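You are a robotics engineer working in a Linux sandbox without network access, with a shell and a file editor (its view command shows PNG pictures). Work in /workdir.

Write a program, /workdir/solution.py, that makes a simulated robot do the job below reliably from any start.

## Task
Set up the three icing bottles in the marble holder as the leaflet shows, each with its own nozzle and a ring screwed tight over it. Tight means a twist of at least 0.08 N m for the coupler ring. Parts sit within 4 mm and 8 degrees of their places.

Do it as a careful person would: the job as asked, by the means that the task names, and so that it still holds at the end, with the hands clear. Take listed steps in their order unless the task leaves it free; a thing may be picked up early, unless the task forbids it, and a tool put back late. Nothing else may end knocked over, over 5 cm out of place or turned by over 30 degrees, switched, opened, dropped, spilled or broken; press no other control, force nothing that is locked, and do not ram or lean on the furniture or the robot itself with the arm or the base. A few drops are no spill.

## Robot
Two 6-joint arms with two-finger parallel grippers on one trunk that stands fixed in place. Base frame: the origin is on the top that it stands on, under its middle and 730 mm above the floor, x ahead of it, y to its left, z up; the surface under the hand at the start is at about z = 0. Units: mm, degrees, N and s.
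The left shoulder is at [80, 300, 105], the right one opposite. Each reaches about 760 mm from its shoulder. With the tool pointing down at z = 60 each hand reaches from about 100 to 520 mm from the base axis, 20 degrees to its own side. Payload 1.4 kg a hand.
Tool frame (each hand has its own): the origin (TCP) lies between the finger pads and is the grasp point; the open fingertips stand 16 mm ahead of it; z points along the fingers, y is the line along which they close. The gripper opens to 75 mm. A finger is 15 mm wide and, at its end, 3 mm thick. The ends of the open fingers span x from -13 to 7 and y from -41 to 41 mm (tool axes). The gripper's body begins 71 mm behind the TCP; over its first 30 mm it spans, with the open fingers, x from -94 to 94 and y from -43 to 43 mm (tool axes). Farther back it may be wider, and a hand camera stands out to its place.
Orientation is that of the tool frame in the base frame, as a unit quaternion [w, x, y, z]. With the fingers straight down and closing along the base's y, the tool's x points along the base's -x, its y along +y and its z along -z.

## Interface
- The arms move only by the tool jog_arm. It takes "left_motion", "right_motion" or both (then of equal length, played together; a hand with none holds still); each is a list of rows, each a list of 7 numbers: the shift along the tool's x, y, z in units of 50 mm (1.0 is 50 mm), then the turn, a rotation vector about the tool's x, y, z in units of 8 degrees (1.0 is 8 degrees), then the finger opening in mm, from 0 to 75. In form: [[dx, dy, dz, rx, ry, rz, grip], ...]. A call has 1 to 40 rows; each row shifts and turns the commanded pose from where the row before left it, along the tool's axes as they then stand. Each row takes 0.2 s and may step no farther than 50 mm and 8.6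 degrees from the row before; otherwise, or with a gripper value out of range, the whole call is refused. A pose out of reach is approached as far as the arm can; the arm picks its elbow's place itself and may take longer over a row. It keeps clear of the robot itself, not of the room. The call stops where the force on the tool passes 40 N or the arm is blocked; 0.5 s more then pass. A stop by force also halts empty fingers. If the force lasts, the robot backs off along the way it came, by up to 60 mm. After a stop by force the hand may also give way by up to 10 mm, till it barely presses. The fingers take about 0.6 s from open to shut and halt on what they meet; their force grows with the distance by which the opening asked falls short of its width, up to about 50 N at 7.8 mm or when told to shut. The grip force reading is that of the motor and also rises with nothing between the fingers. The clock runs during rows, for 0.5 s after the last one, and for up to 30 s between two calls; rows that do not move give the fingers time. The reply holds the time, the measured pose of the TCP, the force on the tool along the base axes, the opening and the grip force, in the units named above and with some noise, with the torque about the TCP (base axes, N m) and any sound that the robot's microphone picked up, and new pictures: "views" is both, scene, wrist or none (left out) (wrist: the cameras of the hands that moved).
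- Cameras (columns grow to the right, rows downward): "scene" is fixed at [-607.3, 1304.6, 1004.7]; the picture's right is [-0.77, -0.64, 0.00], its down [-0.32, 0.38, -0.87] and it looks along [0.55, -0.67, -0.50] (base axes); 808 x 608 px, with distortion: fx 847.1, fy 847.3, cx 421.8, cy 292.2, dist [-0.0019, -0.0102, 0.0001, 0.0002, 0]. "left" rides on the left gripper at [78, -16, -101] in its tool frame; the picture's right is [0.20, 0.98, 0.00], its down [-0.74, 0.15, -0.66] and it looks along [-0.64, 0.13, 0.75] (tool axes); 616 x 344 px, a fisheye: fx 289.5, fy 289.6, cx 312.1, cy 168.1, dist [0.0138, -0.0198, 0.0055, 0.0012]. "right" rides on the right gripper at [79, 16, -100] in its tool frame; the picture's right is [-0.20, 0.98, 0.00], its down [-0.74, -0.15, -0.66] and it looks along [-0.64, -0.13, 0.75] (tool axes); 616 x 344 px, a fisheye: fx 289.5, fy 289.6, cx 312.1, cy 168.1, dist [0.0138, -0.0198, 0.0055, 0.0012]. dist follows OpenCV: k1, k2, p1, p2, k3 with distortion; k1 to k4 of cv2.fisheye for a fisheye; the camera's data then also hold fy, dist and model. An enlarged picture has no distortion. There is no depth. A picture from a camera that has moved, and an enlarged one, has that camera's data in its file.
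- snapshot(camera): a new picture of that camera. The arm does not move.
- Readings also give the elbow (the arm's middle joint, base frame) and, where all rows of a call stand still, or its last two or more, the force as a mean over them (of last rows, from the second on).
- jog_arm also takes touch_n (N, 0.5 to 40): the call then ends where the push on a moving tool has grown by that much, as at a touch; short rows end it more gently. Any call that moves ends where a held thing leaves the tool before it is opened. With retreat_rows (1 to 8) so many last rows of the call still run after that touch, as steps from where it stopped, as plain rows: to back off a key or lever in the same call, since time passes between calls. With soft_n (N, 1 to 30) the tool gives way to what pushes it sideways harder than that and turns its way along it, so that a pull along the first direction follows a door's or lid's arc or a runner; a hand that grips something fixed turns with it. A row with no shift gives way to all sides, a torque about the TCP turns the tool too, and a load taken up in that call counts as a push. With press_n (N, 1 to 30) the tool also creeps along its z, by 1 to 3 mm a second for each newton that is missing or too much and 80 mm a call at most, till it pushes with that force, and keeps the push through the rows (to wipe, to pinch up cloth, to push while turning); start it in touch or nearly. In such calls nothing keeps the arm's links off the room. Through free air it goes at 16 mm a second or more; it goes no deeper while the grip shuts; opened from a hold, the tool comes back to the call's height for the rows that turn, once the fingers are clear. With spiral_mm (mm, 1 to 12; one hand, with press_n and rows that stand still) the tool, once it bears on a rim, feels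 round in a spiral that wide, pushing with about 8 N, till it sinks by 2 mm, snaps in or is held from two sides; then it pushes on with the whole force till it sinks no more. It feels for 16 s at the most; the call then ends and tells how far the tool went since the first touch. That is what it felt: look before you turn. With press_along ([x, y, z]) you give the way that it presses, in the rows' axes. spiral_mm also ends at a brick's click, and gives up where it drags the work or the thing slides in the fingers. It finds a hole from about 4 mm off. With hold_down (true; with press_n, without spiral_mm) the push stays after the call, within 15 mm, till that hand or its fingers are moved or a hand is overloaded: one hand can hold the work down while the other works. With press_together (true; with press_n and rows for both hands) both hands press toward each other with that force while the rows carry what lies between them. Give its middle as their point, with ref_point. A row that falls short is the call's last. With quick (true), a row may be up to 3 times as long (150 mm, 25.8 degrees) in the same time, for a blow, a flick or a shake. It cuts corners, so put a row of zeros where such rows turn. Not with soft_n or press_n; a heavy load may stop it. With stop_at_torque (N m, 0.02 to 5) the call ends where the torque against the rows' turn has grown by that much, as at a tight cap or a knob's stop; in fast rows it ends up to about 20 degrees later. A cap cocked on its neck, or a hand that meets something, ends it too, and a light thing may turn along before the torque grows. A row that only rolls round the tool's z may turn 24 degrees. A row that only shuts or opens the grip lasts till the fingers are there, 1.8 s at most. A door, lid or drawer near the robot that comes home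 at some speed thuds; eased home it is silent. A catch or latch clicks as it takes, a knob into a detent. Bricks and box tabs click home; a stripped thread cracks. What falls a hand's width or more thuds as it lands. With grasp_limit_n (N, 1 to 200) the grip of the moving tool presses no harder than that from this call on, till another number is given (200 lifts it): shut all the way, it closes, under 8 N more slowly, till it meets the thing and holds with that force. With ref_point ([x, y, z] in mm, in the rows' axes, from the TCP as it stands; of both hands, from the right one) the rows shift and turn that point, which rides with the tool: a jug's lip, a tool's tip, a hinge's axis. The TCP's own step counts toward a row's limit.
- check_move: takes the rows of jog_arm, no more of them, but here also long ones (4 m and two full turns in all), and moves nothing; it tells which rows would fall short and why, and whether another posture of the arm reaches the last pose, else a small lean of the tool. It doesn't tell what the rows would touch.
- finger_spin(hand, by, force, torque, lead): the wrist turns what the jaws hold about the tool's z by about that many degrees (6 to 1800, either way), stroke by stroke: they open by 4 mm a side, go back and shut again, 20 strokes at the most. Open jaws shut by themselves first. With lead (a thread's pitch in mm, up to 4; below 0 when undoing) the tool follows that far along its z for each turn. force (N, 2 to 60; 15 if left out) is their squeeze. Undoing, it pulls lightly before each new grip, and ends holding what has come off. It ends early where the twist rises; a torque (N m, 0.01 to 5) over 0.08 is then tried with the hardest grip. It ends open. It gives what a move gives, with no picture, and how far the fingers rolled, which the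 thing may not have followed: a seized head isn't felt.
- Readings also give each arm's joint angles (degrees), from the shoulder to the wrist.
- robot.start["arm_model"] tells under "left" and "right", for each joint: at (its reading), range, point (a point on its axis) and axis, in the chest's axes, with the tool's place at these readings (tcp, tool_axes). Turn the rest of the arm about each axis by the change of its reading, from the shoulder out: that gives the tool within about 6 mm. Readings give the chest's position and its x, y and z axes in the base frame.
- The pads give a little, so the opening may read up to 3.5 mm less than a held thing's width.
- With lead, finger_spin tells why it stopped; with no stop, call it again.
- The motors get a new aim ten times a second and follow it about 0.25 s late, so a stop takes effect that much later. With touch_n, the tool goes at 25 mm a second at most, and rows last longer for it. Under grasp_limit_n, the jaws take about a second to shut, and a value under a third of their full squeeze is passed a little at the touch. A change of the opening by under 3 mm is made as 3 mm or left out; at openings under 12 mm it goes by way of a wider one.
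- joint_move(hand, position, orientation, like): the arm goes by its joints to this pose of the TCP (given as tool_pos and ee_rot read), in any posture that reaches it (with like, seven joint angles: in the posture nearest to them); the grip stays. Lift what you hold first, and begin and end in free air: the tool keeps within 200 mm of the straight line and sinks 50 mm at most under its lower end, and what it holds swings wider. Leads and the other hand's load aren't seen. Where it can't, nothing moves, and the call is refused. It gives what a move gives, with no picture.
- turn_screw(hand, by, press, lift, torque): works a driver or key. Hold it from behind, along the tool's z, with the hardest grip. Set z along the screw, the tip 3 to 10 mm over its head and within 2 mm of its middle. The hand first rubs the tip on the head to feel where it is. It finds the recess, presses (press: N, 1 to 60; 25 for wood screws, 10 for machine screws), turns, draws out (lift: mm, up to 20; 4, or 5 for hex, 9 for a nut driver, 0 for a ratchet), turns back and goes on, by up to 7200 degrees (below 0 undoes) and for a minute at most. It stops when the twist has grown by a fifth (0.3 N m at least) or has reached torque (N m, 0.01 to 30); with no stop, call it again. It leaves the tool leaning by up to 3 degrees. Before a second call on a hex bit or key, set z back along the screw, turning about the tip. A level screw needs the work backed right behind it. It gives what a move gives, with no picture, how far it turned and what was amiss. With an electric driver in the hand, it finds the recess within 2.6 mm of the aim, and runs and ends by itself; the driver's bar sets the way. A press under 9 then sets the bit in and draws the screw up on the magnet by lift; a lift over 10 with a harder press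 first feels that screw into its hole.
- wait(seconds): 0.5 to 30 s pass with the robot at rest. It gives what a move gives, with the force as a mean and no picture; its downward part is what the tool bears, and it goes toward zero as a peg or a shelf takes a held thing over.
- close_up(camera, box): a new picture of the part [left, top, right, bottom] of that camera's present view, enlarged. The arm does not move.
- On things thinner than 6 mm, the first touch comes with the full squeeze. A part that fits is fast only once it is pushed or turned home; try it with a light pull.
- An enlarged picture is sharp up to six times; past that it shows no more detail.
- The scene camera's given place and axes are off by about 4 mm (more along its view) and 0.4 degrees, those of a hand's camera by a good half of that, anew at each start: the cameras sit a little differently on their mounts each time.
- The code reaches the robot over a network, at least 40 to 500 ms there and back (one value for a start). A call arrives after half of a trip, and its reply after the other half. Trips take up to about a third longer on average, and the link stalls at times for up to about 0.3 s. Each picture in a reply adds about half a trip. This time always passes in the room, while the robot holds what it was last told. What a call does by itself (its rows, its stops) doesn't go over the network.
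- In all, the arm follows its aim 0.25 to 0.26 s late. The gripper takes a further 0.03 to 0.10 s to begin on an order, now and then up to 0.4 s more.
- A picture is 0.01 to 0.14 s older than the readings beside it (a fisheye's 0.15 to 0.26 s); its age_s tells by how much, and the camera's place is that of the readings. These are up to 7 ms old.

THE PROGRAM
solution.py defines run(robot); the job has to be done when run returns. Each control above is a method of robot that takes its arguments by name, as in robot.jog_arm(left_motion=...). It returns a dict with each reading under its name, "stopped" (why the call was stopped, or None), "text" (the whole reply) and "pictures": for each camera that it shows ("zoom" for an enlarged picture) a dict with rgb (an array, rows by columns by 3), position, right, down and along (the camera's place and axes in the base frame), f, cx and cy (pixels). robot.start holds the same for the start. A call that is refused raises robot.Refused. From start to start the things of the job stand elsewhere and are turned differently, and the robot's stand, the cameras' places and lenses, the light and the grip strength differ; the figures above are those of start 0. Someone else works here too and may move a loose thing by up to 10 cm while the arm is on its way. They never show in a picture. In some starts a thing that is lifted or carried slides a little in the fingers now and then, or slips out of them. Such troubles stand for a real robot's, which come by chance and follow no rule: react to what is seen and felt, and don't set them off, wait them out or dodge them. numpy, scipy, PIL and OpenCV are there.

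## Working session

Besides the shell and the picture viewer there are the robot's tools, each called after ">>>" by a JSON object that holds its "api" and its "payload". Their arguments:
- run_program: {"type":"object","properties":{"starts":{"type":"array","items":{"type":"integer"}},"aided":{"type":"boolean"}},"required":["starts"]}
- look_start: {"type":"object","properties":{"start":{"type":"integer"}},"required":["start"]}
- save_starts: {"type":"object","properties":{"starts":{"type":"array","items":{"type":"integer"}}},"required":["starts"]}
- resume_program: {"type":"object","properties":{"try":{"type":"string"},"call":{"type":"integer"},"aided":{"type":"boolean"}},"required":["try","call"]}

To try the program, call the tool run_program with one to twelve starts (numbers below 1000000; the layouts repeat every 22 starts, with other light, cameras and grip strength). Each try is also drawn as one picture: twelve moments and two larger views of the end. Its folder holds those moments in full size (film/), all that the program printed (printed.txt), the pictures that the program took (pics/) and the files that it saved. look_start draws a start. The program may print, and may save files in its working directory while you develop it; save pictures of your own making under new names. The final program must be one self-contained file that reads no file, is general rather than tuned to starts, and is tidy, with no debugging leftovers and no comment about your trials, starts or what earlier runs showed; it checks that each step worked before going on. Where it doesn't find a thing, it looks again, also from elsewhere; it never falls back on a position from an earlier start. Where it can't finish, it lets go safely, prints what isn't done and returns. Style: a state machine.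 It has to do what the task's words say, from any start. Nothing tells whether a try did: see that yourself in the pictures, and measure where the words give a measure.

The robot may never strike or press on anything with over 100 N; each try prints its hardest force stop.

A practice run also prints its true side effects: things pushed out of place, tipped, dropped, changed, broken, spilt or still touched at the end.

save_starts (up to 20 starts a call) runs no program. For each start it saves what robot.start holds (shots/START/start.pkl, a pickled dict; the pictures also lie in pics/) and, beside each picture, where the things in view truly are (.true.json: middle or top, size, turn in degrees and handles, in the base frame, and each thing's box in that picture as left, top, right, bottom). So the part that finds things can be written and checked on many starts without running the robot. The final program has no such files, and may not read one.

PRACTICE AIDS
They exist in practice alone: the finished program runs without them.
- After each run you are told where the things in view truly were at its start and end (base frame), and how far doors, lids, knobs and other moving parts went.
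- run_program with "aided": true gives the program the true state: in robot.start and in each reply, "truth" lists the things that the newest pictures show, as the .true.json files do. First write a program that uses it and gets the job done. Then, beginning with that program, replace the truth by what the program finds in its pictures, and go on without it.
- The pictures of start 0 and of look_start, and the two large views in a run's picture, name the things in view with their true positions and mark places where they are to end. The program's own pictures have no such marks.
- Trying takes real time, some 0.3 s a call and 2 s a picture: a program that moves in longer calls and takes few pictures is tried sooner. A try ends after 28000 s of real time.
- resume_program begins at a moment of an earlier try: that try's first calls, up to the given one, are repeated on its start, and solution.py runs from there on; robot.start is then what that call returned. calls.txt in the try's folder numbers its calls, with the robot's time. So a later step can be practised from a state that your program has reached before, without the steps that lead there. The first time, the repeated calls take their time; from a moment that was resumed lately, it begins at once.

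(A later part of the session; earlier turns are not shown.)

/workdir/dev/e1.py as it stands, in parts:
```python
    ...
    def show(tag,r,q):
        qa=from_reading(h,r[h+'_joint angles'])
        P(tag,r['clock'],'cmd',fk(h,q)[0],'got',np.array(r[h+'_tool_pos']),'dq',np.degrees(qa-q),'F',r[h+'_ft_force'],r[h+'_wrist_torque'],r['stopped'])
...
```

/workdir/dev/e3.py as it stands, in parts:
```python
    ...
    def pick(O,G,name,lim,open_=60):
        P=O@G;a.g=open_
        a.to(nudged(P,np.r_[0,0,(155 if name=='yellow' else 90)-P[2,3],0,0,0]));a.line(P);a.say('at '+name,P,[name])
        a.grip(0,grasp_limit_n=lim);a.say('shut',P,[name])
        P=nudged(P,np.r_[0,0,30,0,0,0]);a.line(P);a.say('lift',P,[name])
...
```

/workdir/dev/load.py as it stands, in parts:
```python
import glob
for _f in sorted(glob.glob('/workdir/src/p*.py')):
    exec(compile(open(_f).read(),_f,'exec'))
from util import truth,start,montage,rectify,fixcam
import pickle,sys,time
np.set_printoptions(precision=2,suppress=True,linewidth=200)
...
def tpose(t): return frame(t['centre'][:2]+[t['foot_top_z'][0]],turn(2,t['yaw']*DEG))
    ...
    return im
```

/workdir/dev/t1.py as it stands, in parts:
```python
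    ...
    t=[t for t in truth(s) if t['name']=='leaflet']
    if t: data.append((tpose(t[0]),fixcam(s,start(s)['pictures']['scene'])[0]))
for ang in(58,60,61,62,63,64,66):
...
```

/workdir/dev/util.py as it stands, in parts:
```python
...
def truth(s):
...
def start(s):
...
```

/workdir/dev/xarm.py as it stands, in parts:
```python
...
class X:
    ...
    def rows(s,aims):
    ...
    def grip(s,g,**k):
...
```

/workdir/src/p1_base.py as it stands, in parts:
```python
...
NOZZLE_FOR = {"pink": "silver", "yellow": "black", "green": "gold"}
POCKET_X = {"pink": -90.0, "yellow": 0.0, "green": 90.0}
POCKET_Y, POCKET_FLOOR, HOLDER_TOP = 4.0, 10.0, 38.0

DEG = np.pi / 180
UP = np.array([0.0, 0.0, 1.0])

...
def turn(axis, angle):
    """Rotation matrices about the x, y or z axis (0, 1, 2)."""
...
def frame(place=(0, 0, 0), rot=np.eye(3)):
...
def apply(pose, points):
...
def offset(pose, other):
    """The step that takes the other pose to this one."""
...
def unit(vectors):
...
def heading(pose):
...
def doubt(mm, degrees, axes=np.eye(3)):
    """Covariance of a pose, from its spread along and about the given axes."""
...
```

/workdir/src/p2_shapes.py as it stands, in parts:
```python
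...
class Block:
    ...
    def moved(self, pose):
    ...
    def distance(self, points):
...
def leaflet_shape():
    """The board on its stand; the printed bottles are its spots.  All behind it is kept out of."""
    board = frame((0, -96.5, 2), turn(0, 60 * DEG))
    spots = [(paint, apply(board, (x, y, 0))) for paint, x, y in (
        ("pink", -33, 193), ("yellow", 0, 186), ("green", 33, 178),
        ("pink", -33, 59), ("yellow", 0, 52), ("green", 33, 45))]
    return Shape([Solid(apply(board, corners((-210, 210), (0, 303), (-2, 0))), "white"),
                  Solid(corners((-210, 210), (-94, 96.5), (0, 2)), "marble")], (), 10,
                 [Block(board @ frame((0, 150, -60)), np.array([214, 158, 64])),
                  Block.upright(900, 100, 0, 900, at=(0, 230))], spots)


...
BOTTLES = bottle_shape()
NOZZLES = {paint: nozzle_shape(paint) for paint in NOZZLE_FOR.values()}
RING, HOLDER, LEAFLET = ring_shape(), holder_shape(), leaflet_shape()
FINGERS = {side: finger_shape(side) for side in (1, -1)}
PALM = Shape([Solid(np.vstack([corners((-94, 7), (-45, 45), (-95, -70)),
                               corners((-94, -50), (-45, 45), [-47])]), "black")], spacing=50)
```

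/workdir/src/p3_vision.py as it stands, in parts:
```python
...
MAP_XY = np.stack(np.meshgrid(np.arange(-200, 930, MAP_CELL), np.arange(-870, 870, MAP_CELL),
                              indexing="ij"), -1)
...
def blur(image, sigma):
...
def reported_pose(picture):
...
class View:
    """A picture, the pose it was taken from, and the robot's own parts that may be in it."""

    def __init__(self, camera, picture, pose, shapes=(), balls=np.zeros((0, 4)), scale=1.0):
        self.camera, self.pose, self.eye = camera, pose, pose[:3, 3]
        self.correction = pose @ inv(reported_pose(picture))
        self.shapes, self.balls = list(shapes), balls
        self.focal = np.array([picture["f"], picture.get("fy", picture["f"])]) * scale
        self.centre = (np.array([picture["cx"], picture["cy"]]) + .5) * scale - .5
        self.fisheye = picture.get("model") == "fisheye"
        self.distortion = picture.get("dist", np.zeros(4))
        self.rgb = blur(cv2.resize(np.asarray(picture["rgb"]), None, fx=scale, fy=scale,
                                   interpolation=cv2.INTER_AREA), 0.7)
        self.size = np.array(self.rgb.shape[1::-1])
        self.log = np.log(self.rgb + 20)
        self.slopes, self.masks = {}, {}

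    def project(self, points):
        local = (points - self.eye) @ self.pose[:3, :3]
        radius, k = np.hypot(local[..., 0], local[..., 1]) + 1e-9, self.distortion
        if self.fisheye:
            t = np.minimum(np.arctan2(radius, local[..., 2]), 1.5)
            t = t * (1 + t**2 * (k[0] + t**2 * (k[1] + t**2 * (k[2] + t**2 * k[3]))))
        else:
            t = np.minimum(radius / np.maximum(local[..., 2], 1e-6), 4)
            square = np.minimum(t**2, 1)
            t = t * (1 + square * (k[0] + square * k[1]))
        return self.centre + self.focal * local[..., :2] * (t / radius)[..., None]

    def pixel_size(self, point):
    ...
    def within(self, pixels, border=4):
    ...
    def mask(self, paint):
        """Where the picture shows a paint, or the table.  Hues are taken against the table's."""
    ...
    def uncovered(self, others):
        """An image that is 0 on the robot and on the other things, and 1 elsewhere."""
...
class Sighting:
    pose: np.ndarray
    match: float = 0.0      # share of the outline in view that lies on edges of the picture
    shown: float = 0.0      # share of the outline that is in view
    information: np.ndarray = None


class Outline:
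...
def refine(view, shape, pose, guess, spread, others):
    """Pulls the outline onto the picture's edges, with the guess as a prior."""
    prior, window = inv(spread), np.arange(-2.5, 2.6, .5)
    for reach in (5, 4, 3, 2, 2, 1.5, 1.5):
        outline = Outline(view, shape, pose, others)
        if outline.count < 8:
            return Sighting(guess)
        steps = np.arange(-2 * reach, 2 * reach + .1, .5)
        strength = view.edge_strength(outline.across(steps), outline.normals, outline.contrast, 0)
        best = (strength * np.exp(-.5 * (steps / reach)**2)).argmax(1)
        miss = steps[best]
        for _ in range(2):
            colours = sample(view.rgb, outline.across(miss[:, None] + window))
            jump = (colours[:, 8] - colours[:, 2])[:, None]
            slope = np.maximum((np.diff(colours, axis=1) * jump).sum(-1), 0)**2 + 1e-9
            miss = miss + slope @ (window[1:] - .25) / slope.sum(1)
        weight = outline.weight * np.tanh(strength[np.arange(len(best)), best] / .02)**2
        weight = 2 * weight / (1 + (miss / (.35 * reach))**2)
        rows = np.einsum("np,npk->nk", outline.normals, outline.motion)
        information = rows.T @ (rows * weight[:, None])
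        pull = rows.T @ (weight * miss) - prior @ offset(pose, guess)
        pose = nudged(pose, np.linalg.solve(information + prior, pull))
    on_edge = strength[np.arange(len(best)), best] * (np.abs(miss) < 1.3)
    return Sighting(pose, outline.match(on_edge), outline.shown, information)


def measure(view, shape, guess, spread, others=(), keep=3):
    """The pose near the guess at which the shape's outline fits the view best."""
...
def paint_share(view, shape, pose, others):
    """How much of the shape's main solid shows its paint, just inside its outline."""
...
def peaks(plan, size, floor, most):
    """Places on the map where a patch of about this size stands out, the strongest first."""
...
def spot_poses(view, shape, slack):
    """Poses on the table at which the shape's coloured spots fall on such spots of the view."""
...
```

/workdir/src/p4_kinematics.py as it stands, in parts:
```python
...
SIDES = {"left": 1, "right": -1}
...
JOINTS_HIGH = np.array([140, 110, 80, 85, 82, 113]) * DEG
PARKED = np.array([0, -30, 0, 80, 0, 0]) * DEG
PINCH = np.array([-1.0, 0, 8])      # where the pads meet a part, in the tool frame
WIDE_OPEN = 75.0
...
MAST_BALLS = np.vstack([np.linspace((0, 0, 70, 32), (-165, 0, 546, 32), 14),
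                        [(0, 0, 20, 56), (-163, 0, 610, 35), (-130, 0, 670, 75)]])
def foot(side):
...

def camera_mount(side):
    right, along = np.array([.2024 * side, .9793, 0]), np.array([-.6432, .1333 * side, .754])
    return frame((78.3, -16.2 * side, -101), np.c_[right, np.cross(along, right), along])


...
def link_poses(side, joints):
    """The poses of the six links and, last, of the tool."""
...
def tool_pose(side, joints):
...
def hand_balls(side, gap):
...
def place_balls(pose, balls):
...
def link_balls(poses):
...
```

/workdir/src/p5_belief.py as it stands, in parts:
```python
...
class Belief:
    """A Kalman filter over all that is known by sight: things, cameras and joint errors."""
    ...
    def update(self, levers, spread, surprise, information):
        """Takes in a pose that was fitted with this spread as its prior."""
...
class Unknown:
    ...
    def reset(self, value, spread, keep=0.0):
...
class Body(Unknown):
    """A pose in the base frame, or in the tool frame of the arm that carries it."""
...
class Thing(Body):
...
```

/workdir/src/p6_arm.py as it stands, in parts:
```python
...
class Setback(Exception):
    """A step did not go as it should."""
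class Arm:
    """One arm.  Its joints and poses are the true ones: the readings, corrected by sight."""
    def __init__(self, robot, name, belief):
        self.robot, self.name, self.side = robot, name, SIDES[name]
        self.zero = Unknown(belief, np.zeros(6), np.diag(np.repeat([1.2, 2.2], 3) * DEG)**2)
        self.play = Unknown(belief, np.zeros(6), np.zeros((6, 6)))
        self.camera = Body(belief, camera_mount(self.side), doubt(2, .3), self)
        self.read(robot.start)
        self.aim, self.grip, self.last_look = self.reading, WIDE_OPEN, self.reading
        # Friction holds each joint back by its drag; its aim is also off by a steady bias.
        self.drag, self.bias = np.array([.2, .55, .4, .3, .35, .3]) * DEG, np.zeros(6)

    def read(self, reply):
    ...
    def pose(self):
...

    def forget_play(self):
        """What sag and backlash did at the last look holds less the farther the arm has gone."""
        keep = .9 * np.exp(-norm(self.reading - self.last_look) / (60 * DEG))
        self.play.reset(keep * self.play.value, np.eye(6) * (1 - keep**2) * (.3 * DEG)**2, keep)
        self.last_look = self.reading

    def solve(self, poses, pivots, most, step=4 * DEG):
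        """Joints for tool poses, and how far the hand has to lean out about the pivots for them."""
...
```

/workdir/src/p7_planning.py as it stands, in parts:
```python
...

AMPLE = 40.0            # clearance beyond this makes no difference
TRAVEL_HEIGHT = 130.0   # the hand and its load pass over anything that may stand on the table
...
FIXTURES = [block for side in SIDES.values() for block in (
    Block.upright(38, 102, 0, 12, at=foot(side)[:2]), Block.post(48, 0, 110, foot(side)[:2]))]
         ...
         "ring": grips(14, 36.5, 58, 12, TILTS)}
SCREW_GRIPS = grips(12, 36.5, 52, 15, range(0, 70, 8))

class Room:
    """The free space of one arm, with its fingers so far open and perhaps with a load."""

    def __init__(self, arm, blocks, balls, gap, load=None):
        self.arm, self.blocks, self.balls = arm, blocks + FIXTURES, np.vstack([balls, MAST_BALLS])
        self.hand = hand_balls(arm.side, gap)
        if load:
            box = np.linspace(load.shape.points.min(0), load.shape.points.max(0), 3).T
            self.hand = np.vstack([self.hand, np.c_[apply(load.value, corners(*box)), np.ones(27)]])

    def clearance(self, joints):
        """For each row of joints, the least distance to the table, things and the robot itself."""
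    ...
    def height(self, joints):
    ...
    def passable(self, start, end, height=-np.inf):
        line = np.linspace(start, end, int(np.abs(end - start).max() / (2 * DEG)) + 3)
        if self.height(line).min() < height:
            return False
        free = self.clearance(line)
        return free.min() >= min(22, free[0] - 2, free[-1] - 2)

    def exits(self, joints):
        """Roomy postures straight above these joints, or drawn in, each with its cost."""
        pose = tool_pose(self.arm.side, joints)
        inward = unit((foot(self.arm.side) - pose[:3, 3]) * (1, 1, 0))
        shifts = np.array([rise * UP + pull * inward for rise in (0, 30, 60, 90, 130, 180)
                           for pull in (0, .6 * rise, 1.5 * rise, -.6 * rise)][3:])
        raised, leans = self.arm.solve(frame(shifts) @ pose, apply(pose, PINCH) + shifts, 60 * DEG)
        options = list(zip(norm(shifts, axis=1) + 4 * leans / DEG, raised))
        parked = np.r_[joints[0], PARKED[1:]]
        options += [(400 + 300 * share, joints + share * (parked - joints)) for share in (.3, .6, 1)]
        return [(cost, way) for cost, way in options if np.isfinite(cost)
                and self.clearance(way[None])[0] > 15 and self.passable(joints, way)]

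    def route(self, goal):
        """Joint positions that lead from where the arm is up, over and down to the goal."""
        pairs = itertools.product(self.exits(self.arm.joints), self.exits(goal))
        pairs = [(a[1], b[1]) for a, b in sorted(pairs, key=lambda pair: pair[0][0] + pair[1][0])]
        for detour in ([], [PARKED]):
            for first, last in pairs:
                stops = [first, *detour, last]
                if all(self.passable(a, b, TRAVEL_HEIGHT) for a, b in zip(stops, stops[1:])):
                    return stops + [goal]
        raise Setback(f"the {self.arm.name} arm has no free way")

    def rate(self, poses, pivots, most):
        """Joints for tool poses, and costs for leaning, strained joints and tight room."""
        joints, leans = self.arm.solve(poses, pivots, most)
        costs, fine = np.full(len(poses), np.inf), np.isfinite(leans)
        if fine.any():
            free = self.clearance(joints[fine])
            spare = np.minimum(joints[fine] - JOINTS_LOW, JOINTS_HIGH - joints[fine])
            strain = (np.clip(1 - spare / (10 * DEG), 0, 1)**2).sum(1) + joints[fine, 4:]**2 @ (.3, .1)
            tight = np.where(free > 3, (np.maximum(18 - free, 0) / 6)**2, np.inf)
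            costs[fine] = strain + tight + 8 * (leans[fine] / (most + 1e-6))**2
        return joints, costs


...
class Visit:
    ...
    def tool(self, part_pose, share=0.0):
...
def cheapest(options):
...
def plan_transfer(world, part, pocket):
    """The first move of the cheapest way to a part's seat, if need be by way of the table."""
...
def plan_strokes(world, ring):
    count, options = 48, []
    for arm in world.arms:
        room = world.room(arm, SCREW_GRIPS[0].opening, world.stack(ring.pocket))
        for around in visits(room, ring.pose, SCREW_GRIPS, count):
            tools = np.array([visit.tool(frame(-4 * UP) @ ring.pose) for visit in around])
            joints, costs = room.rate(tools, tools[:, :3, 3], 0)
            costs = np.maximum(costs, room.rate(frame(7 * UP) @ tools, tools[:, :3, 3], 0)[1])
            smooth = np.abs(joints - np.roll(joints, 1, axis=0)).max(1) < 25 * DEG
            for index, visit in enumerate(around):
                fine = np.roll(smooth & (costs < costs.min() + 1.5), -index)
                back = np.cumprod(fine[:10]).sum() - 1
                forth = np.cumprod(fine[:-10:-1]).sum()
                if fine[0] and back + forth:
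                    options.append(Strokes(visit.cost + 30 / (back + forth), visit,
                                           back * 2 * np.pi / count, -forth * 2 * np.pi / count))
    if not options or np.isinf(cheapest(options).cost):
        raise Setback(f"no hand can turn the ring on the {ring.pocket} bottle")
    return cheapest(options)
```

```bash
cd /workdir; python - <<'EOF'
p='src/p3_vision.py';s=open(p).read()
s=s.replace('''    """A picture, the pose it was taken from, and the robot's own parts that may be in it."""

    def __init__(self, camera, picture, pose, shapes=(), balls=np.zeros((0, 4)), scale=1.0):
        self.camera, self.pose, self.eye = camera, pose, pose[:3, 3]
        self.correction = pose @ inv(reported_pose(picture))
        self.shapes, self.balls = list(shapes), balls
''','''    """A picture, the camera it was taken by, and the robot's own parts that may be in it."""

    def __init__(self, camera, picture, lens=np.eye(4), scale=1.0):
        self.camera, self.lens = camera, lens
        self.locate(camera.pose)
''')
s=s.replace('''    def project(self, points):
''','''    def locate(self, camera_pose, shapes=(), balls=np.zeros((0, 4))):
        self.pose = camera_pose @ self.lens
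        self.eye, self.shapes, self.balls = self.pose[:3, 3], list(shapes), balls

    def project(self, points):
''')
s=s.replace('''        information = rows.T @ (rows * weight[:, None])
        pull = rows.T @ (weight * miss) - prior @ offset(pose, guess)
''','''        # Blur can move all edges outward or inward alike; that says nothing of the pose.
        weighted = rows.T * weight - np.outer(rows.T @ weight, weight) / (weight.sum() + 8)
        information = weighted @ rows
        pull = weighted @ miss - prior @ offset(pose, guess)
''')
s=s.replace('''    information: np.ndarray = None
''','''    information: np.ndarray = None
    paint: float = 0.0      # share of the thing that shows its colour
''')
open(p,'w').write(s)
p='src/p2_shapes.py';s=open(p).read()
s=s.replace("turn(0, 60 * DEG)","turn(0, 58 * DEG)").replace('''("pink", -33, 193), ("yellow", 0, 186), ("green", 33, 178),
        ("pink", -33, 59), ("yellow", 0, 52), ("green", 33, 45))]''','''("pink", -40, 201), ("yellow", -2, 195), ("green", 33, 189),
        ("pink", -39, 72), ("yellow", -4, 65), ("green", 33, 60))]''')
open(p,'w').write(s)
EOF
cat > src/p8_world.py <<'EOF'
# --------------------------------------------------------------------------------- world

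GOOD_MATCH, GOOD_PAINT, ENOUGH_SHOWN = .5, .5, .35


def on_table(mm, degrees):
    return doubt((mm, mm, .3), (.2, .2, degrees))


class World:
    """The arms, the things of the job, and what the cameras tell of them."""

    def __init__(self, robot):
        self.robot, self.belief = robot, Belief()
        self.arms = [Arm(robot, name, self.belief) for name in SIDES]
        self.pictures = robot.start["pictures"]
        self.scene = Body(self.belief, reported_pose(self.pictures["scene"]), doubt(5, .45))
        self.holder = Thing(self.belief, "holder", HOLDER)
        self.leaflet = Thing(self.belief, "leaflet", LEAFLET)
        self.parts = [Thing(self.belief, name, shape) for name, shape in (
            [(f"{paint} bottle", shape) for paint, shape in BOTTLES.items()] + [("ring", RING)] * 3
            + [(f"{paint} nozzle", shape) for paint, shape in sorted(NOZZLES.items())])]
        self.things = [self.holder, self.leaflet] + self.parts
        self.table = np.zeros(MAP_XY.shape[:2], bool)       # where bare table has been seen

    def stack(self, pocket):
        return [part for part in self.parts if pocket and part.pocket == pocket]

    def seat(self, kind, pocket):
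        """Where a part rests in a pocket; for a ring, before it is screwed down."""
        floor = self.holder.pose @ frame((POCKET_X[pocket], POCKET_Y, POCKET_FLOOR))
        bottle = next((part.pose for part in self.stack(pocket) if part.kind == "bottle"), floor)
        return floor if kind == "bottle" else bottle @ frame(SEAT_HEIGHT[kind] * UP)

    def others(self, *left_out):
        return [(thing.shape, thing.pose) for thing in self.things
                if thing.found and thing not in left_out]

    def blocks(self, *left_out):
        return [block.moved(pose) for shape, pose in self.others(*left_out) for block in shape.blocks]

    def room(self, arm, gap, left_out=()):
        load = next((part for part in self.parts if part.carrier is arm), None)
        other = next(other for other in self.arms if other is not arm)
        return Room(arm, self.blocks(load, *left_out), other.balls(), gap, load)

    def free_spots(self, part):
        """Roomy places on the table, handy for one arm, the other or both, to set a part down."""
        bare = blur(self.table, 8)[::5, ::5] > .85
        points = np.c_[MAP_XY[::5, ::5][bare], np.zeros(bare.sum())]
        free = np.min([block.distance(points + 5 * UP) for block in self.blocks(part) + FIXTURES], 0)
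        spots = []
        for sides in ((1,), (-1,), (1, -1)):
            score = np.where(free > 50, 1.5 * np.minimum(free, 110), -np.inf)
            score -= np.mean([np.abs(norm(points - foot(side), axis=1) - 380) for side in sides], 0)
            for _ in range(3):
                if np.isfinite(score).any():
                    spot = points[score.argmax()]
                    score[norm(points - spot, axis=1) < 90] = -np.inf
                    x, y, _ = spot - foot(sides[0])
                    spots += [frame(spot, turn(2, np.arctan2(y, x) + angle * DEG))
                              for angle in ((0, 30, 60) if part.kind == "bottle" else (0,))]
        return spots

    # ---- pictures

    def locate(self, view):
        """Brings a view's pose, and the robot in it, up to date with the belief."""
        shapes, balls = [], [MAST_BALLS]
        for arm in self.arms:
            if view.camera is arm.camera:
                shapes += [(shape, arm.pose @ frame((0, way * arm.gap / 2, 0)))
                           for way, shape in FINGERS.items()] + [(PALM, arm.pose)]
            else:
                balls.append(arm.balls())
        view.locate(view.camera.pose, shapes, np.vstack(balls))
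        return view

    def hand_view(self, arm):
        arm.read(self.robot.snapshot(camera=arm.name))
        arm.forget_play()
        return self.locate(View(arm.camera, arm.reply["pictures"][arm.name]))

    def scene_view(self):
        return self.locate(View(self.scene, self.robot.snapshot(camera="scene")["pictures"]["scene"]))

    def close_view(self, point, radius):
        """The scene camera's enlarged picture of what is around a point, if it has that in view."""
        whole = View(self.scene, self.pictures["scene"])
        middle = whole.project(point)
        if not whole.within(middle):
            return None
        half = whole.size * np.clip(radius / whole.pixel_size(point) / whole.size[1], 1 / 12, .49)
        middle = np.clip(middle, half, whole.size - 1 - half)
        box = np.r_[middle - half, middle + half].astype(int).tolist()
        picture = self.robot.close_up(camera="scene", box=box)["pictures"]["zoom"]
        lens = inv(reported_pose(self.pictures["scene"])) @ reported_pose(picture)
        scale = min(1, norm(point - whole.eye) / picture["f"] / .6)
        return self.locate(View(self.scene, picture, lens, scale))

    # ---- measuring

    def prior(self, view, thing):
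        """How the thing's pose in the view depends on the belief, and how unsure that pose is."""
        point = thing.pose[:3, 3]
        levers = thing.levers(point) - view.camera.levers(point)
        blur_mm = .3 + .5 * view.pixel_size(point)
        floor = doubt(blur_mm, blur_mm / thing.shape.radius / DEG)
        return levers, levers @ self.belief.spread @ levers.T + floor

    def sight(self, view, thing):
        others = self.others(thing)
        sighting = measure(view, thing.shape, thing.pose, self.prior(view, thing)[1], others)
        sighting.paint = paint_share(view, thing.shape, sighting.pose, others)
        return sighting

    def accept(self, view, thing, sighting):
        surprise = offset(sighting.pose, thing.pose)
        self.belief.update(*self.prior(view, thing), surprise, sighting.information)
        self.locate(view)

    def observe(self, view, thing):
        """Measures a thing where it should be.  Says whether it is there; None if it can't show."""
        sighting = self.sight(view, thing)
        if sighting.shown < ENOUGH_SHOWN:
            return None
        if sighting.match < GOOD_MATCH or sighting.paint < GOOD_PAINT:
            return False
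        self.accept(view, thing, sighting)
        return True

    def guesses(self, view, thing):
        """Poses on the table at which the view shows something of the thing's colour and size."""
        if thing.shape.spots:
            return spot_poses(view, thing.shape, 14)
        solid = thing.shape.solids[0]
        cue = view.mask("detail" if solid.paint == "silver" else solid.paint)
        plan = view.plan(cue * view.uncovered(self.others(thing)), solid.points[:, 2].mean())
        places = [np.r_[xy, 0] for xy in peaks(plan, np.ptp(solid.points[:, 0]), .06, 30)]
        blocks = self.blocks(thing) + FIXTURES
        return [frame(place) for place in places
                if min(norm(place - foot(arm.side)) for arm in self.arms) < 800
                and min(block.distance(place + 5 * UP) for block in blocks) > 4][:6]

    def discover(self, view, thing):
        """Looks over the whole view for a thing whose place is not known."""
        spread = on_table(12, 26 if thing.kind == "bottle" else 3)
        found = []
        for guess in self.guesses(view, thing):
            thing.reset(guess, spread)
            sighting = self.sight(view, thing)
            if sighting.shown > .5 and sighting.match > GOOD_MATCH and sighting.paint > GOOD_PAINT:
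                found.append((guess, sighting))
        if found:
            guess, sighting = max(found, key=lambda item: item[1].match)
            thing.put(guess, spread)
            self.accept(view, thing, sighting)


EOF
python - <<'EOF'
p='/workdir/src/p6_arm.py';s=open(p).read()
s=s.replace('''    def forget_play(''','''    def balls(self):
        poses = link_poses(self.side, self.joints)
        return np.vstack([link_balls(poses), place_balls(poses[-1], hand_balls(self.side, self.gap))])

    def forget_play(''')
open(p,'w').write(s)
p='/workdir/src/p1_base.py';s=open(p).read()
s=s.replace('''
DEG = np''','''SEAT_HEIGHT = {"nozzle": 102.0, "ring": 96.5}       # over the bottle's underside
RING_HOME = 90.0                                    # the same, for a ring that is screwed down

DEG = np''')
open(p,'w').write(s)
EOF
cat >> dev/load.py <<'EOF'
class Fake:
    def __init__(s,st): s.start=st
def match_truth(w,T):
    out={};rings=[t for t in T if 'ring' in t['name']]
    for th in w.things:
        if th.kind=='ring':
            if rings:
                t=min(rings,key=lambda t:norm(np.array(t['centre'][:2])-th.pose[:2,3])) if th.found else rings[0]
                out[th]=t
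                if not th.found or norm(np.array(t['centre'][:2])-th.pose[:2,3])<30: rings.remove(t)
        else:
            for t in T:
                if all(k in t['name'] for k in th.name.split()): out[th]=t
    return out
def true_world(s):
    w=World(Fake(start(s)));T={}
    for k in (s%22,s%22+22):
        if k<40:
            for t in truth(k): T[(t['name'],round(t['centre'][0]/5) if 'ring' in t['name'] else 0,round(t['centre'][1]/5) if 'ring' in t['name'] else 0)]=t
    for th,t in match_truth(w,list(T.values())).items(): th.put(tpose(t),doubt(1,1))
    return w
EOF
cat > dev/t2.py <<'EOF'
from load import *
for s in map(int,sys.argv[1:]):
    w=true_world(s);t0=time.time()
    w.table[:]=(MAP_XY[...,0]>60)&(np.abs(MAP_XY[...,1])<560)
    for a in w.arms: a.reading=PARKED.copy()
    out=[]
    order=sorted(POCKET_X,key=lambda p:-min(norm(w.seat('bottle',p)[:3,3]-foot(a.side)) for a in w.arms))
    def tilt(g): return round(np.arctan2(-g.pose[2,0],-g.pose[2,2])/DEG)
    def goto(a,P,piv,gap):
        for b in w.arms:
            if b is not a: b.reading=PARKED.copy()
        q=a.solve(P[None],piv[None],30*DEG,DEG)[0][0]
        try: w.room(a,gap).route(q)
        except Setback: out.append('NOROUTE')
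        a.reading=q
    for kind in('bottle','nozzle','ring'):
        out.append('|')
        for pk in order:
            c=[p for p in w.parts if p.found and not p.pocket and p.name in({'bottle':pk+' bottle','nozzle':NOZZLE_FOR[pk]+' nozzle','ring':'ring'}[kind],)]
            if not c: out.append('-');continue
            for it in range(4):
                tr=cheapest([plan_transfer(w,p,pk) for p in c]);p=tr.part;a=tr.pick.arm
                out.append('%s%d%s%s:%.0f'%(a.name[0],tilt(tr.pick.grip),'n' if tr.pick.grip.width==26.5 else '','' if tr.pocket else '>',tr.cost))
                if np.isinf(tr.cost): p.put(w.seat(kind,pk),doubt(1,1));p.pocket=pk;break
                P=tr.pick.tool(p.pose,1);goto(a,P,apply(P,PINCH),tr.pick.grip.opening)
                P=frame(40*UP)@tr.pick.tool(p.pose);a.reading=a.solve(P[None],apply(P,PINCH)[None],30*DEG,DEG)[0][0]
                p.put(inv(tr.pick.grip.pose),doubt(1,1),a);goto(a,tr.place.tool(tr.target,1),tr.target[:3,3]+tr.place.way,tr.pick.grip.width)
                p.put(tr.target,doubt(1,1));p.pocket=tr.pocket
                if tr.pocket: break
            if kind=='ring':
                try: st=plan_strokes(w,p);out.append('(%s%d %d)'%(st.visit.arm.name[0],tilt(st.visit.grip),(st.back-st.forth)/DEG))
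                except Setback: out.append('NOSCREW')
    print(s,' '.join(out),'%.0fs'%(time.time()-t0),flush=True)
EOF
cd dev; export OMP_NUM_THREADS=1 OPENBLAS_NUM_THREADS=1; (python t2.py $(seq 0 10) > ../out/a.txt 2>&1 &) ; python t2.py $(seq 11 21); sleep 10; cat ../out/a.txt
```

```text
11 | l20:0 l20:0 l20:0 | l20:0 l20:0 l20:0 | l20:0 (l24 135) l20:0 (l24 135) l20:0 (l16 135) 7s
12 | l20:0 l10:0 l10:0 | l38:1 l30:0 l20:0 | l20:0 (l24 135) l20:0 (l16 135) l44:1 (l24 135) 6s
13 | l49:4 l30:1 l30:1 | l38:1 l30:1 l30:0 | l38:1 (l40 67) l38:1 (l40 97) l30:1 (l40 112) 7s
14 | l60:5 l20:0 l30:1 | l20:0 l20:0 l30:1 | l20:0 (l16 135) l20:0 (l16 135) l30:0 (l16 135) 6s
15 | l79n>:20 l55:5 l68n>:17 l44:2 l38:1 | l49:8 l44:1 l30:1 | l49:14 (l64 7) l44:2 (l48 29) l38:1 (l40 97) 12s
16 | l20:0 l10:0 l20:0 | l20:0 l38:1 l20:0 | l20:0 (l24 135) l20:0 (l16 135) l20:0 (l16 135) 7s
17 | l44:2 l44:6 l20:0 | l20:0 l20:0 l20:0 | l20:0 (l24 135) l30:0 (l16 135) l49:4 NOROUTE (l24 135) 8s
18 | l20:0 l10:0 l20:0 | l49:4 l44:2 l20:0 | l20:0 (l16 135) l20:0 (l16 135) - 6s
19 | l68n>:16 l30:1 l20:0 l20:0 | l30:1 l30:0 l20:0 | l38:1 (l40 90) l30:0 (l32 119) l20:0 (l24 119) 9s
20 | l20:0 l20:0 l20:0 | r30:1 r38:1 r10>:12 r20>:14 r10>:6 r20>:14 | l30:0 (l16 135) l20:0 (l16 135) l20:0 (l24 135) 10s
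21 | r49:2 r79n>:17 r20:0 r20:0 | r30:0 r30:0 r20:0 | r30:1 (r32 90) r30:0 (r24 135) r20:2 (r24 135) 10s
0 | l20:0 l10:0 l20:1 | l20:0 l20:0 l30:1 | l20:0 (l24 135) l20:0 (l16 135) l44:2 (l16 135) 6s
1 | l20:0 l30:0 l10:0 | l20:0 l49:4 l20:0 | l20:0 (l16 135) l30:1 (l16 135) r20>:6 r20>:9 r10>:13 r20>:8 (r16 135) 12s
2 | l30:0 l20:0 l60:4 | l20:0 l10:0 l20:0 | l20:0 (l24 135) l20:0 (l16 135) l20:0 (l24 135) 7s
3 | l20:0 l20:0 l44:2 | r20:0 r38:1 r20:0 | r20:0 (r24 135) r20:0 (r24 135) r30:1 (r24 135) 7s
4 | l30:1 l49:2 l49:2 | l20:0 l20:0 l30:1 | l30:0 (l32 127) l30:1 (l24 135) l20:0 (l16 135) 7s
5 | l10:0 l20:0 l10:0 | r44:1 r38:1 r49:5 | r44:1 (r48 74) r44:2 (r56 74) r49:10 (r56 67) 7s
6 | l20:0 l30:0 l10:0 | l30:0 l38:1 NOROUTE l20:0 | l20:0 (l16 135) l20:0 (l16 135) l44:1 (l16 135) 7s
7 | l20:0 l38:1 l30:0 | l20:0 l20:0 l20:0 | l20:0 (l24 119) l38:1 (l24 135) l20:1 (l24 135) 7s
8 | l30:0 l44:2 l10:0 | l30:0 r20>:6 r49:9 r44:2 | r20>:7 l30:1 (l32 82) l20:0 (l24 135) l20:0 (l24 135) 11s
9 | l20:0 l10:0 l20:0 | l30:0 l20:0 l20:0 | l20:0 (l16 135) l20:0 (l16 135) l20:0 (l24 135) 7s
10 | r30:0 r55:3 r74n>:16 r10:0 | r20:1 r20:0 r10:0 | r30:0 (r32 119) r20:0 (r24 135) r30:1 (r16 135) 11s
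```

```bash
cd /workdir; python - <<'EOF'
p='src/p8_world.py';s=open(p).read()
s=s.replace('''        load = next((part for part in self.parts if part.carrier is arm), None)
        other = next(other for other in self.arms if other is not arm)
        return Room(arm, self.blocks(load, *left_out), other.balls(), gap, load)
''','''        """An arm's free space while the other arm is parked."""
        load = next((part for part in self.parts if part.carrier is arm and part not in left_out), None)
        return Room(arm, self.blocks(load, *left_out), gap, load)
''').replace("balls.append(arm.balls())","balls.append(arm_balls(arm.side, arm.joints, arm.gap))")
open(p,'w').write(s)
p='src/p7_planning.py';s=open(p).read()
s=s.replace('''    def __init__(self, arm, blocks, balls, gap, load=None):
        self.arm, self.blocks, self.balls = arm, blocks + FIXTURES, np.vstack([balls, MAST_BALLS])
''','''    def __init__(self, arm, blocks, gap, load=None):
        self.arm, self.blocks = arm, blocks + FIXTURES
        self.balls = np.vstack([arm_balls(-arm.side, PARKED, WIDE_OPEN), MAST_BALLS])
''').replace("range(0, 70, 8)","range(0, 90, 8)").replace("costs < costs.min() + 1.5","costs < 1.5 * costs.min() + 1.5")
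open(p,'w').write(s)
p='src/p6_arm.py';s=open(p).read()
a=s.index("    def balls(self)");b=s.index("    def forget_play")
open(p,'w').write(s[:a]+s[b:])
open('src/p4_kinematics.py','a').write('''def arm_balls(side, joints, gap):
    poses = link_poses(side, joints)
    return np.vstack([link_balls(poses), place_balls(poses[-1], hand_balls(side, gap))])


''')
p='dev/t2.py';s=open(p).read()
s=s.replace("except Setback: out.append('NOROUTE')","except Setback: R=w.room(a,gap);out.append('NOROUTE');print(a.joints/DEG,q/DEG,len(R.exits(a.joints)),len(R.exits(q)),R.clearance(np.array([a.joints,q])),gap)")
open(p,'w').write(s)
EOF
cd dev; export OMP_NUM_THREADS=1 OPENBLAS_NUM_THREADS=1; (python t2.py 1 6 8 > ../out/a.txt 2>&1 &) ; python t2.py 15 17 20; sleep 3; cat ../out/a.txt; python - <<'EOF'
from load import *
w=true_world(15);print([(t.name,t.pose[:2,3],round(heading(t.pose)/DEG)) for t in w.things[:5]])
EOF
```

```text
15 | l79n>:20 r55:3 l68n>:16 r38:1 l38:1 | r49:8 r38:1 l30:1 | r49:10 (l88 29) r44:1 (r40 52) l38:1 (r32 112) 11s
17 | l44:2 l44:6 l20:0 | l20:0 l20:0 l20:0 | l20:0 (l24 135) l30:0 (l16 135) r30:2 (l24 135) 7s
20 | l20:0 l20:0 l20:0 | r30:1 l20:0 l38:1 | l20:0 (l16 135) l20:0 (l16 135) l30:0 (l24 135) 5s
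1 | l20:0 l30:0 l10:0 | l20:0 l49:4 l20:0 | l20:0 (l16 135) l30:1 (l16 135) r20>:6 l20:0 (l16 135) 7s
[-63.55  56.56 -48.67  44.29   4.03  -5.17] [ -7.78 -13.8   25.56  40.3    2.33  -2.98] 8 22 [24.73 11.  ] 25
6 | l20:0 l30:0 l10:0 | r20:0 l38:1 NOROUTE l20:0 | l20:0 (l16 135) l20:0 (l16 135) r38:1 (l16 135) 6s
8 | l30:0 l44:2 l10:0 | l30:0 r20>:6 l20:0 l30:0 | l30:1 (l32 82) l20:0 (l24 135) l30:1 (l24 135) 7s
[('holder', array([566., -25.]), 7), ('leaflet', array([ 628., -276.]), -160), ('pink bottle', array([627., 218.]), 120), ('yellow bottle', array([764., 201.]), 30), ('green bottle', array([759.,  17.]), -122)]
```

```bash
cd /workdir/dev; python - <<'EOF'
from load import *
w=true_world(6);print([(t.name,t.pose[:2,3]) for t in w.things])
a=w.arms[0];a.reading=np.array([-63.55,56.56,-48.67,44.29,4.03,-5.17])*DEG
p=[p for p in w.parts if norm(p.pose[:2,3]-a.pose[:2,3])<30][0];p.put(inv(GRIPS['nozzle'][7].pose),doubt(1,1),a)
R=w.room(a,25)
for c,q in R.exits(a.joints): print(round(c),q/DEG,R.height(q[None]),R.clearance(q[None]))
EOF
```

```text
[('holder', array([360., 174.])), ('leaflet', array([741.,  81.])), ('pink bottle', array([422., 494.])), ('yellow bottle', array([380., 397.])), ('green bottle', array([558., 351.])), ('ring', array([360., -42.])), ('ring', array([ 456., -195.])), ('ring', array([304., -86.])), ('black nozzle', array([483., 102.])), ('gold nozzle', array([ 339., -242.])), ('silver nozzle', array([ 426., -131.]))]
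0 [-63.55  56.56 -48.67  44.29   4.03  -5.17] [39.] [24.72]
46 [-63.57  50.99 -43.21  40.4    4.08  -5.15] [68.02] [20.49]
35 [-63.58  50.29 -43.96  45.85   4.05  -5.19] [69.] [21.01]
54 [-63.62  41.23 -28.09  39.04   4.07  -5.22] [69.] [40.]
51 [-63.54  60.37 -60.83  48.64   4.07  -5.13] [68.02] [18.51]
70 [-63.6   45.11 -41.61  48.69   4.06  -5.21] [99.] [21.48]
108 [-63.7   29.25 -15.7   38.64   4.12  -5.29] [99.] [40.]
118 [-63.55  55.09 -52.93  38.01   4.15  -5.05] [96.28] [15.52]
```

```bash
cd /workdir; python - <<'EOF'
p='src/p7_planning.py';s=open(p).read()
a=s.index("    def exits(");b=s.index("    def rate(")
s=s[:a]+'''    def exits(self, joints):
        """Ways up from these joints into free air, each with its cost; the last ones draw the arm in."""
        pose = tool_pose(self.arm.side, joints)
        inward = unit((foot(self.arm.side) - pose[:3, 3]) * (1, 1, 0))
        shifts = np.array([rise * UP + pull * inward for rise in (0, 30, 60, 90, 130, 180)
                           for pull in (0, .6 * rise, 1.5 * rise, -.6 * rise)][3:])
        raised, leans = self.arm.solve(frame(shifts) @ pose, apply(pose, PINCH) + shifts, 60 * DEG)
        raised[0], leans[0] = joints, 0
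        ways = [(cost, [stop]) for cost, stop in zip(norm(shifts, axis=1) + 4 * leans / DEG, raised)
                if np.isfinite(cost) and self.passable(joints, stop)]
        drawn_in = np.r_[joints[0], DRAWN_IN[1:]]
        farther = next(([(500 + cost, [stop, drawn_in])] for cost, (stop,) in ways[::-1]
                        if self.passable(stop, drawn_in)), [])
        return [way for way in ways + farther if self.clearance(way[1][-1][None])[0] > MARGIN]

    def route(self, goal):
        """Joint positions that lead from where the arm is up, over and down to the goal."""
        pairs = sorted(itertools.product(self.exits(self.arm.joints), self.exits(goal)),
                       key=lambda pair: pair[0][0] + pair[1][0])
        for detour in ([], [DRAWN_IN]):
            for (_, rising), (_, sinking) in pairs:
                stops = [rising[-1], *detour, sinking[-1]]
                if all(self.passable(a, b, TRAVEL_HEIGHT) for a, b in zip(stops, stops[1:])):
                    return rising + detour + sinking[::-1] + [goal]
        raise Setback(f"the {self.arm.name} arm has no free way")

'''+s[b:]
s=s.replace("min(22, free[0] - 2, free[-1] - 2)","min(MARGIN, free[0] - 2, free[-1] - 2)").replace("arm_balls(-arm.side, PARKED, WIDE_OPEN)","arm_balls(-arm.side, parked(-arm.side), WIDE_OPEN)")
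s=s.replace("AMPLE = 40.0 ","MARGIN = 18.0           # clearance kept on the way\nAMPLE = 40.0 ")
s+='''def viewpoint(world, arm, points, distance, facing=UP):
    """Joints, in free air and unlike earlier ones, from which the hand's camera sees the points best."""
    joints = world.random.uniform((-120, -35, -55, 20, -45, -70), (120, 55, 40, 82, 45, 70), (6000, 6)) * DEG
    cameras = tool_pose(arm.side, joints) @ arm.camera.value
    rays = points - cameras[:, None, :3, 3]
    right, down, along = np.moveaxis(unit(rays) @ cameras[:, :3, :3], -1, 0)
    # The fingers fill the lower middle of the picture.
    in_view = (along > .62) & (down > -.5) & (down < .3 * np.abs(right) - .14)
    worth = in_view * np.clip(-unit(rays) @ facing, 0, .7) * np.exp(-np.log(norm(rays, axis=-1) / distance)**2)
    score = worth.mean(1)
    for earlier in arm.viewpoints:
        score *= np.tanh(norm(joints - earlier, axis=1) / (45 * DEG))
    best = np.argsort(-score)[:600]
    room = world.room(arm, WIDE_OPEN)
    safe = (room.height(joints[best]) > TRAVEL_HEIGHT + 15) & (room.clearance(joints[best]) > AMPLE - 5)
    return (score[best[safe][0]], joints[best[safe][0]]) if safe.any() else (0.0, None)


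'''
open(p,'w').write(s)
p='src/p4_kinematics.py';s=open(p).read()
s=s.replace("PARKED = ","DRAWN_IN = ").replace('''def camera_mount(''','''def parked(side):
    return np.r_[30 * DEG * side, DRAWN_IN[1:]]


def camera_mount(''')
open(p,'w').write(s)
p='dev/t2.py';s=open(p).read()
s=s.replace("a.reading=PARKED.copy()","a.reading=parked(a.side)").replace("b.reading=PARKED.copy()","b.reading=parked(b.side)")
open(p,'w').write(s)
p='src/p6_arm.py';s=open(p).read()
s=s.replace("        # Friction holds","        self.viewpoints = []\n        # Friction holds")
open(p,'w').write(s)
p='src/p8_world.py';s=open(p).read()
s=s.replace("self.robot, self.belief = robot, Belief()","self.robot, self.belief, self.random = robot, Belief(), np.random.default_rng(0)")
open(p,'w').write(s)
EOF
cd dev; export OMP_NUM_THREADS=1 OPENBLAS_NUM_THREADS=1; (python t2.py $(seq 0 10) > ../out/a.txt 2>&1 &) ; python t2.py $(seq 11 21) > ../out/b.txt 2>&1; sleep 5; cat ../out/[ab].txt | grep -E 'NO|inf|Err|rror'
cat > t3.py <<'EOF'
from load import *
ims=[]
for s in range(40):
    w=World(Fake(start(s)));v=w.locate(View(w.scene,w.pictures['scene']));o=[]
    for th in (w.holder,w.leaflet):
        t=match_truth(w,truth(s)).get(th)
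        for g in w.guesses(v,th):
            th.reset(g,on_table(12,3));si=w.sight(v,th);e=offset(si.pose,tpose(t)) if t else np.full(6,99.)
            ok=norm(e[:3])<45 and abs(e[5])<.1
            o.append('%s%d/%d/%d'%('+' if ok else '-',si.match*100,si.shown*100,si.paint*100))
        o.append('|')
    print(s,*o)
EOF
python t3.py
```

```text
0 +88/93/87 -17/100/20 -40/84/31 -22/100/47 | +89/83/98 +89/83/97 +89/83/97 +91/83/98 |
1 +99/61/79 -22/100/42 -38/100/94 -27/100/96 | +99/58/0 -24/91/69 -85/42/0 -23/72/22 |
2 +98/90/80 -15/99/1 -36/14/93 -18/92/26 | +97/47/0 +97/47/0 -93/29/0 +97/47/0 |
3 -26/73/92 -17/100/93 +94/50/77 -20/17/0 | +87/75/99 +87/75/99 +87/75/99 +87/75/99 |
4 +96/100/82 -21/100/91 -24/86/97 -24/100/89 | +96/70/92 +96/70/92 +96/70/92 -53/62/84 |
5 -16/100/17 -15/100/16 -13/100/7 -22/100/28 | +92/63/100 +92/63/100 +92/63/100 +92/63/100 |
6 +90/67/85 -23/100/39 -22/100/23 -19/100/9 | -21/36/42 -31/91/100 +91/82/100 +90/82/100 |
7 +93/100/83 -31/100/85 -19/100/90 | +73/100/100 +72/100/100 +73/100/100 +73/100/100 |
8 +94/100/82 -31/96/65 -19/100/64 -26/100/58 | -92/67/100 -91/67/100 -90/67/100 -90/67/100 |
9 +99/100/85 -23/100/93 -19/100/77 -17/67/9 | +75/90/100 +75/90/100 +75/90/100 +85/91/99 |
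10 +94/97/79 -35/64/98 -29/86/94 | -41/71/94 +86/82/96 -36/67/95 |
11 +94/100/80 -21/100/40 -22/100/15 -29/56/94 | +75/75/100 +87/75/100 +70/75/100 +82/75/100 |
12 +88/90/85 -24/97/89 -41/70/88 -29/76/84 | -42/93/100 +98/87/100 -40/93/100 -46/89/100 |
13 +93/100/86 -22/100/88 -16/100/8 -16/100/7 | +95/62/100 +94/62/100 +95/62/100 +95/62/100 |
14 +89/73/89 -34/100/98 -22/100/86 -25/97/97 | +71/79/96 +70/79/95 +70/79/95 +74/79/96 |
15 +98/100/86 -20/95/26 -33/50/93 -33/94/71 | +94/58/80 +94/58/80 +94/58/80 -28/53/0 |
16 -23/50/89 -23/99/41 -23/88/19 -16/100/3 | +80/82/90 +82/82/92 +80/82/90 +80/82/90 |
17 -15/99/12 -18/100/22 +88/75/92 -15/100/5 | +93/82/97 +91/82/95 -38/100/100 -37/100/100 |
18 +94/95/85 -34/98/95 -26/100/91 -31/100/87 | +74/90/95 +74/90/95 +74/90/95 +73/90/95 |
19 +97/100/85 -21/100/95 -24/66/93 -22/83/85 | +71/90/100 +71/90/100 +71/90/100 +71/90/100 |
20 -24/81/35 -24/85/31 -22/85/30 +95/61/90 | -78/97/95 -77/97/95 -79/97/95 -77/97/95 |
21 +97/100/82 -14/89/23 -23/71/100 -28/100/11 | +78/73/84 +78/73/84 +78/73/86 +78/73/84 |
22 +93/99/87 -28/100/57 -22/100/59 -30/100/44 | +71/94/80 +71/94/81 -40/96/91 -42/84/71 |
23 -31/66/89 -30/91/92 -17/100/21 +85/64/82 | +91/80/100 -36/82/84 -27/88/77 -52/74/100 |
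24 +99/100/83 -15/98/4 -13/70/13 -20/75/31 | +99/51/0 +99/51/0 |
25 +96/70/89 -23/96/23 -19/81/25 -31/95/15 | |
26 +97/100/83 -21/100/43 -25/100/84 -20/100/75 | +88/68/100 +91/69/100 +92/68/100 +85/68/100 |
27 -17/100/13 -15/95/8 -18/95/25 -31/90/87 | +95/52/100 +95/52/100 +95/52/100 +95/52/100 |
28 +93/70/85 -21/100/28 -28/98/23 -27/100/54 | -22/73/88 |
29 +97/50/87 -17/100/94 -32/35/15 -17/100/93 | +82/100/97 +81/100/97 +80/100/97 +79/100/97 |
30 +96/62/88 -20/52/28 -25/54/25 | -69/100/90 -69/100/90 -69/100/90 -70/100/90 |
31 +98/100/83 -22/100/91 -16/98/81 -20/100/81 | +75/92/100 +75/92/100 +75/92/100 +75/92/100 |
32 +95/100/80 | |
33 +95/100/83 -23/100/46 -17/100/12 -21/100/93 | +89/71/68 +86/70/66 +86/70/66 +87/70/66 |
34 +98/98/83 -31/80/98 -24/97/88 -31/68/85 | +89/69/100 -41/63/100 -37/68/100 -38/68/96 |
35 +92/100/84 -21/100/23 -15/100/22 -15/100/12 | +72/77/100 +70/77/100 +72/77/100 +72/77/100 |
36 +98/77/81 -18/77/27 -24/92/13 | +99/47/0 -30/50/0 |
37 +98/100/83 -31/44/89 -23/85/39 -34/93/75 | +99/47/0 +99/47/0 +99/47/0 -35/48/0 |
38 +95/100/82 -39/86/70 -23/90/89 -46/100/95 | +94/85/95 -44/72/97 |
39 +95/74/88 -13/100/7 -17/100/20 -28/63/83 | +85/84/100 -48/69/94 -36/79/0 -32/84/90 |
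```

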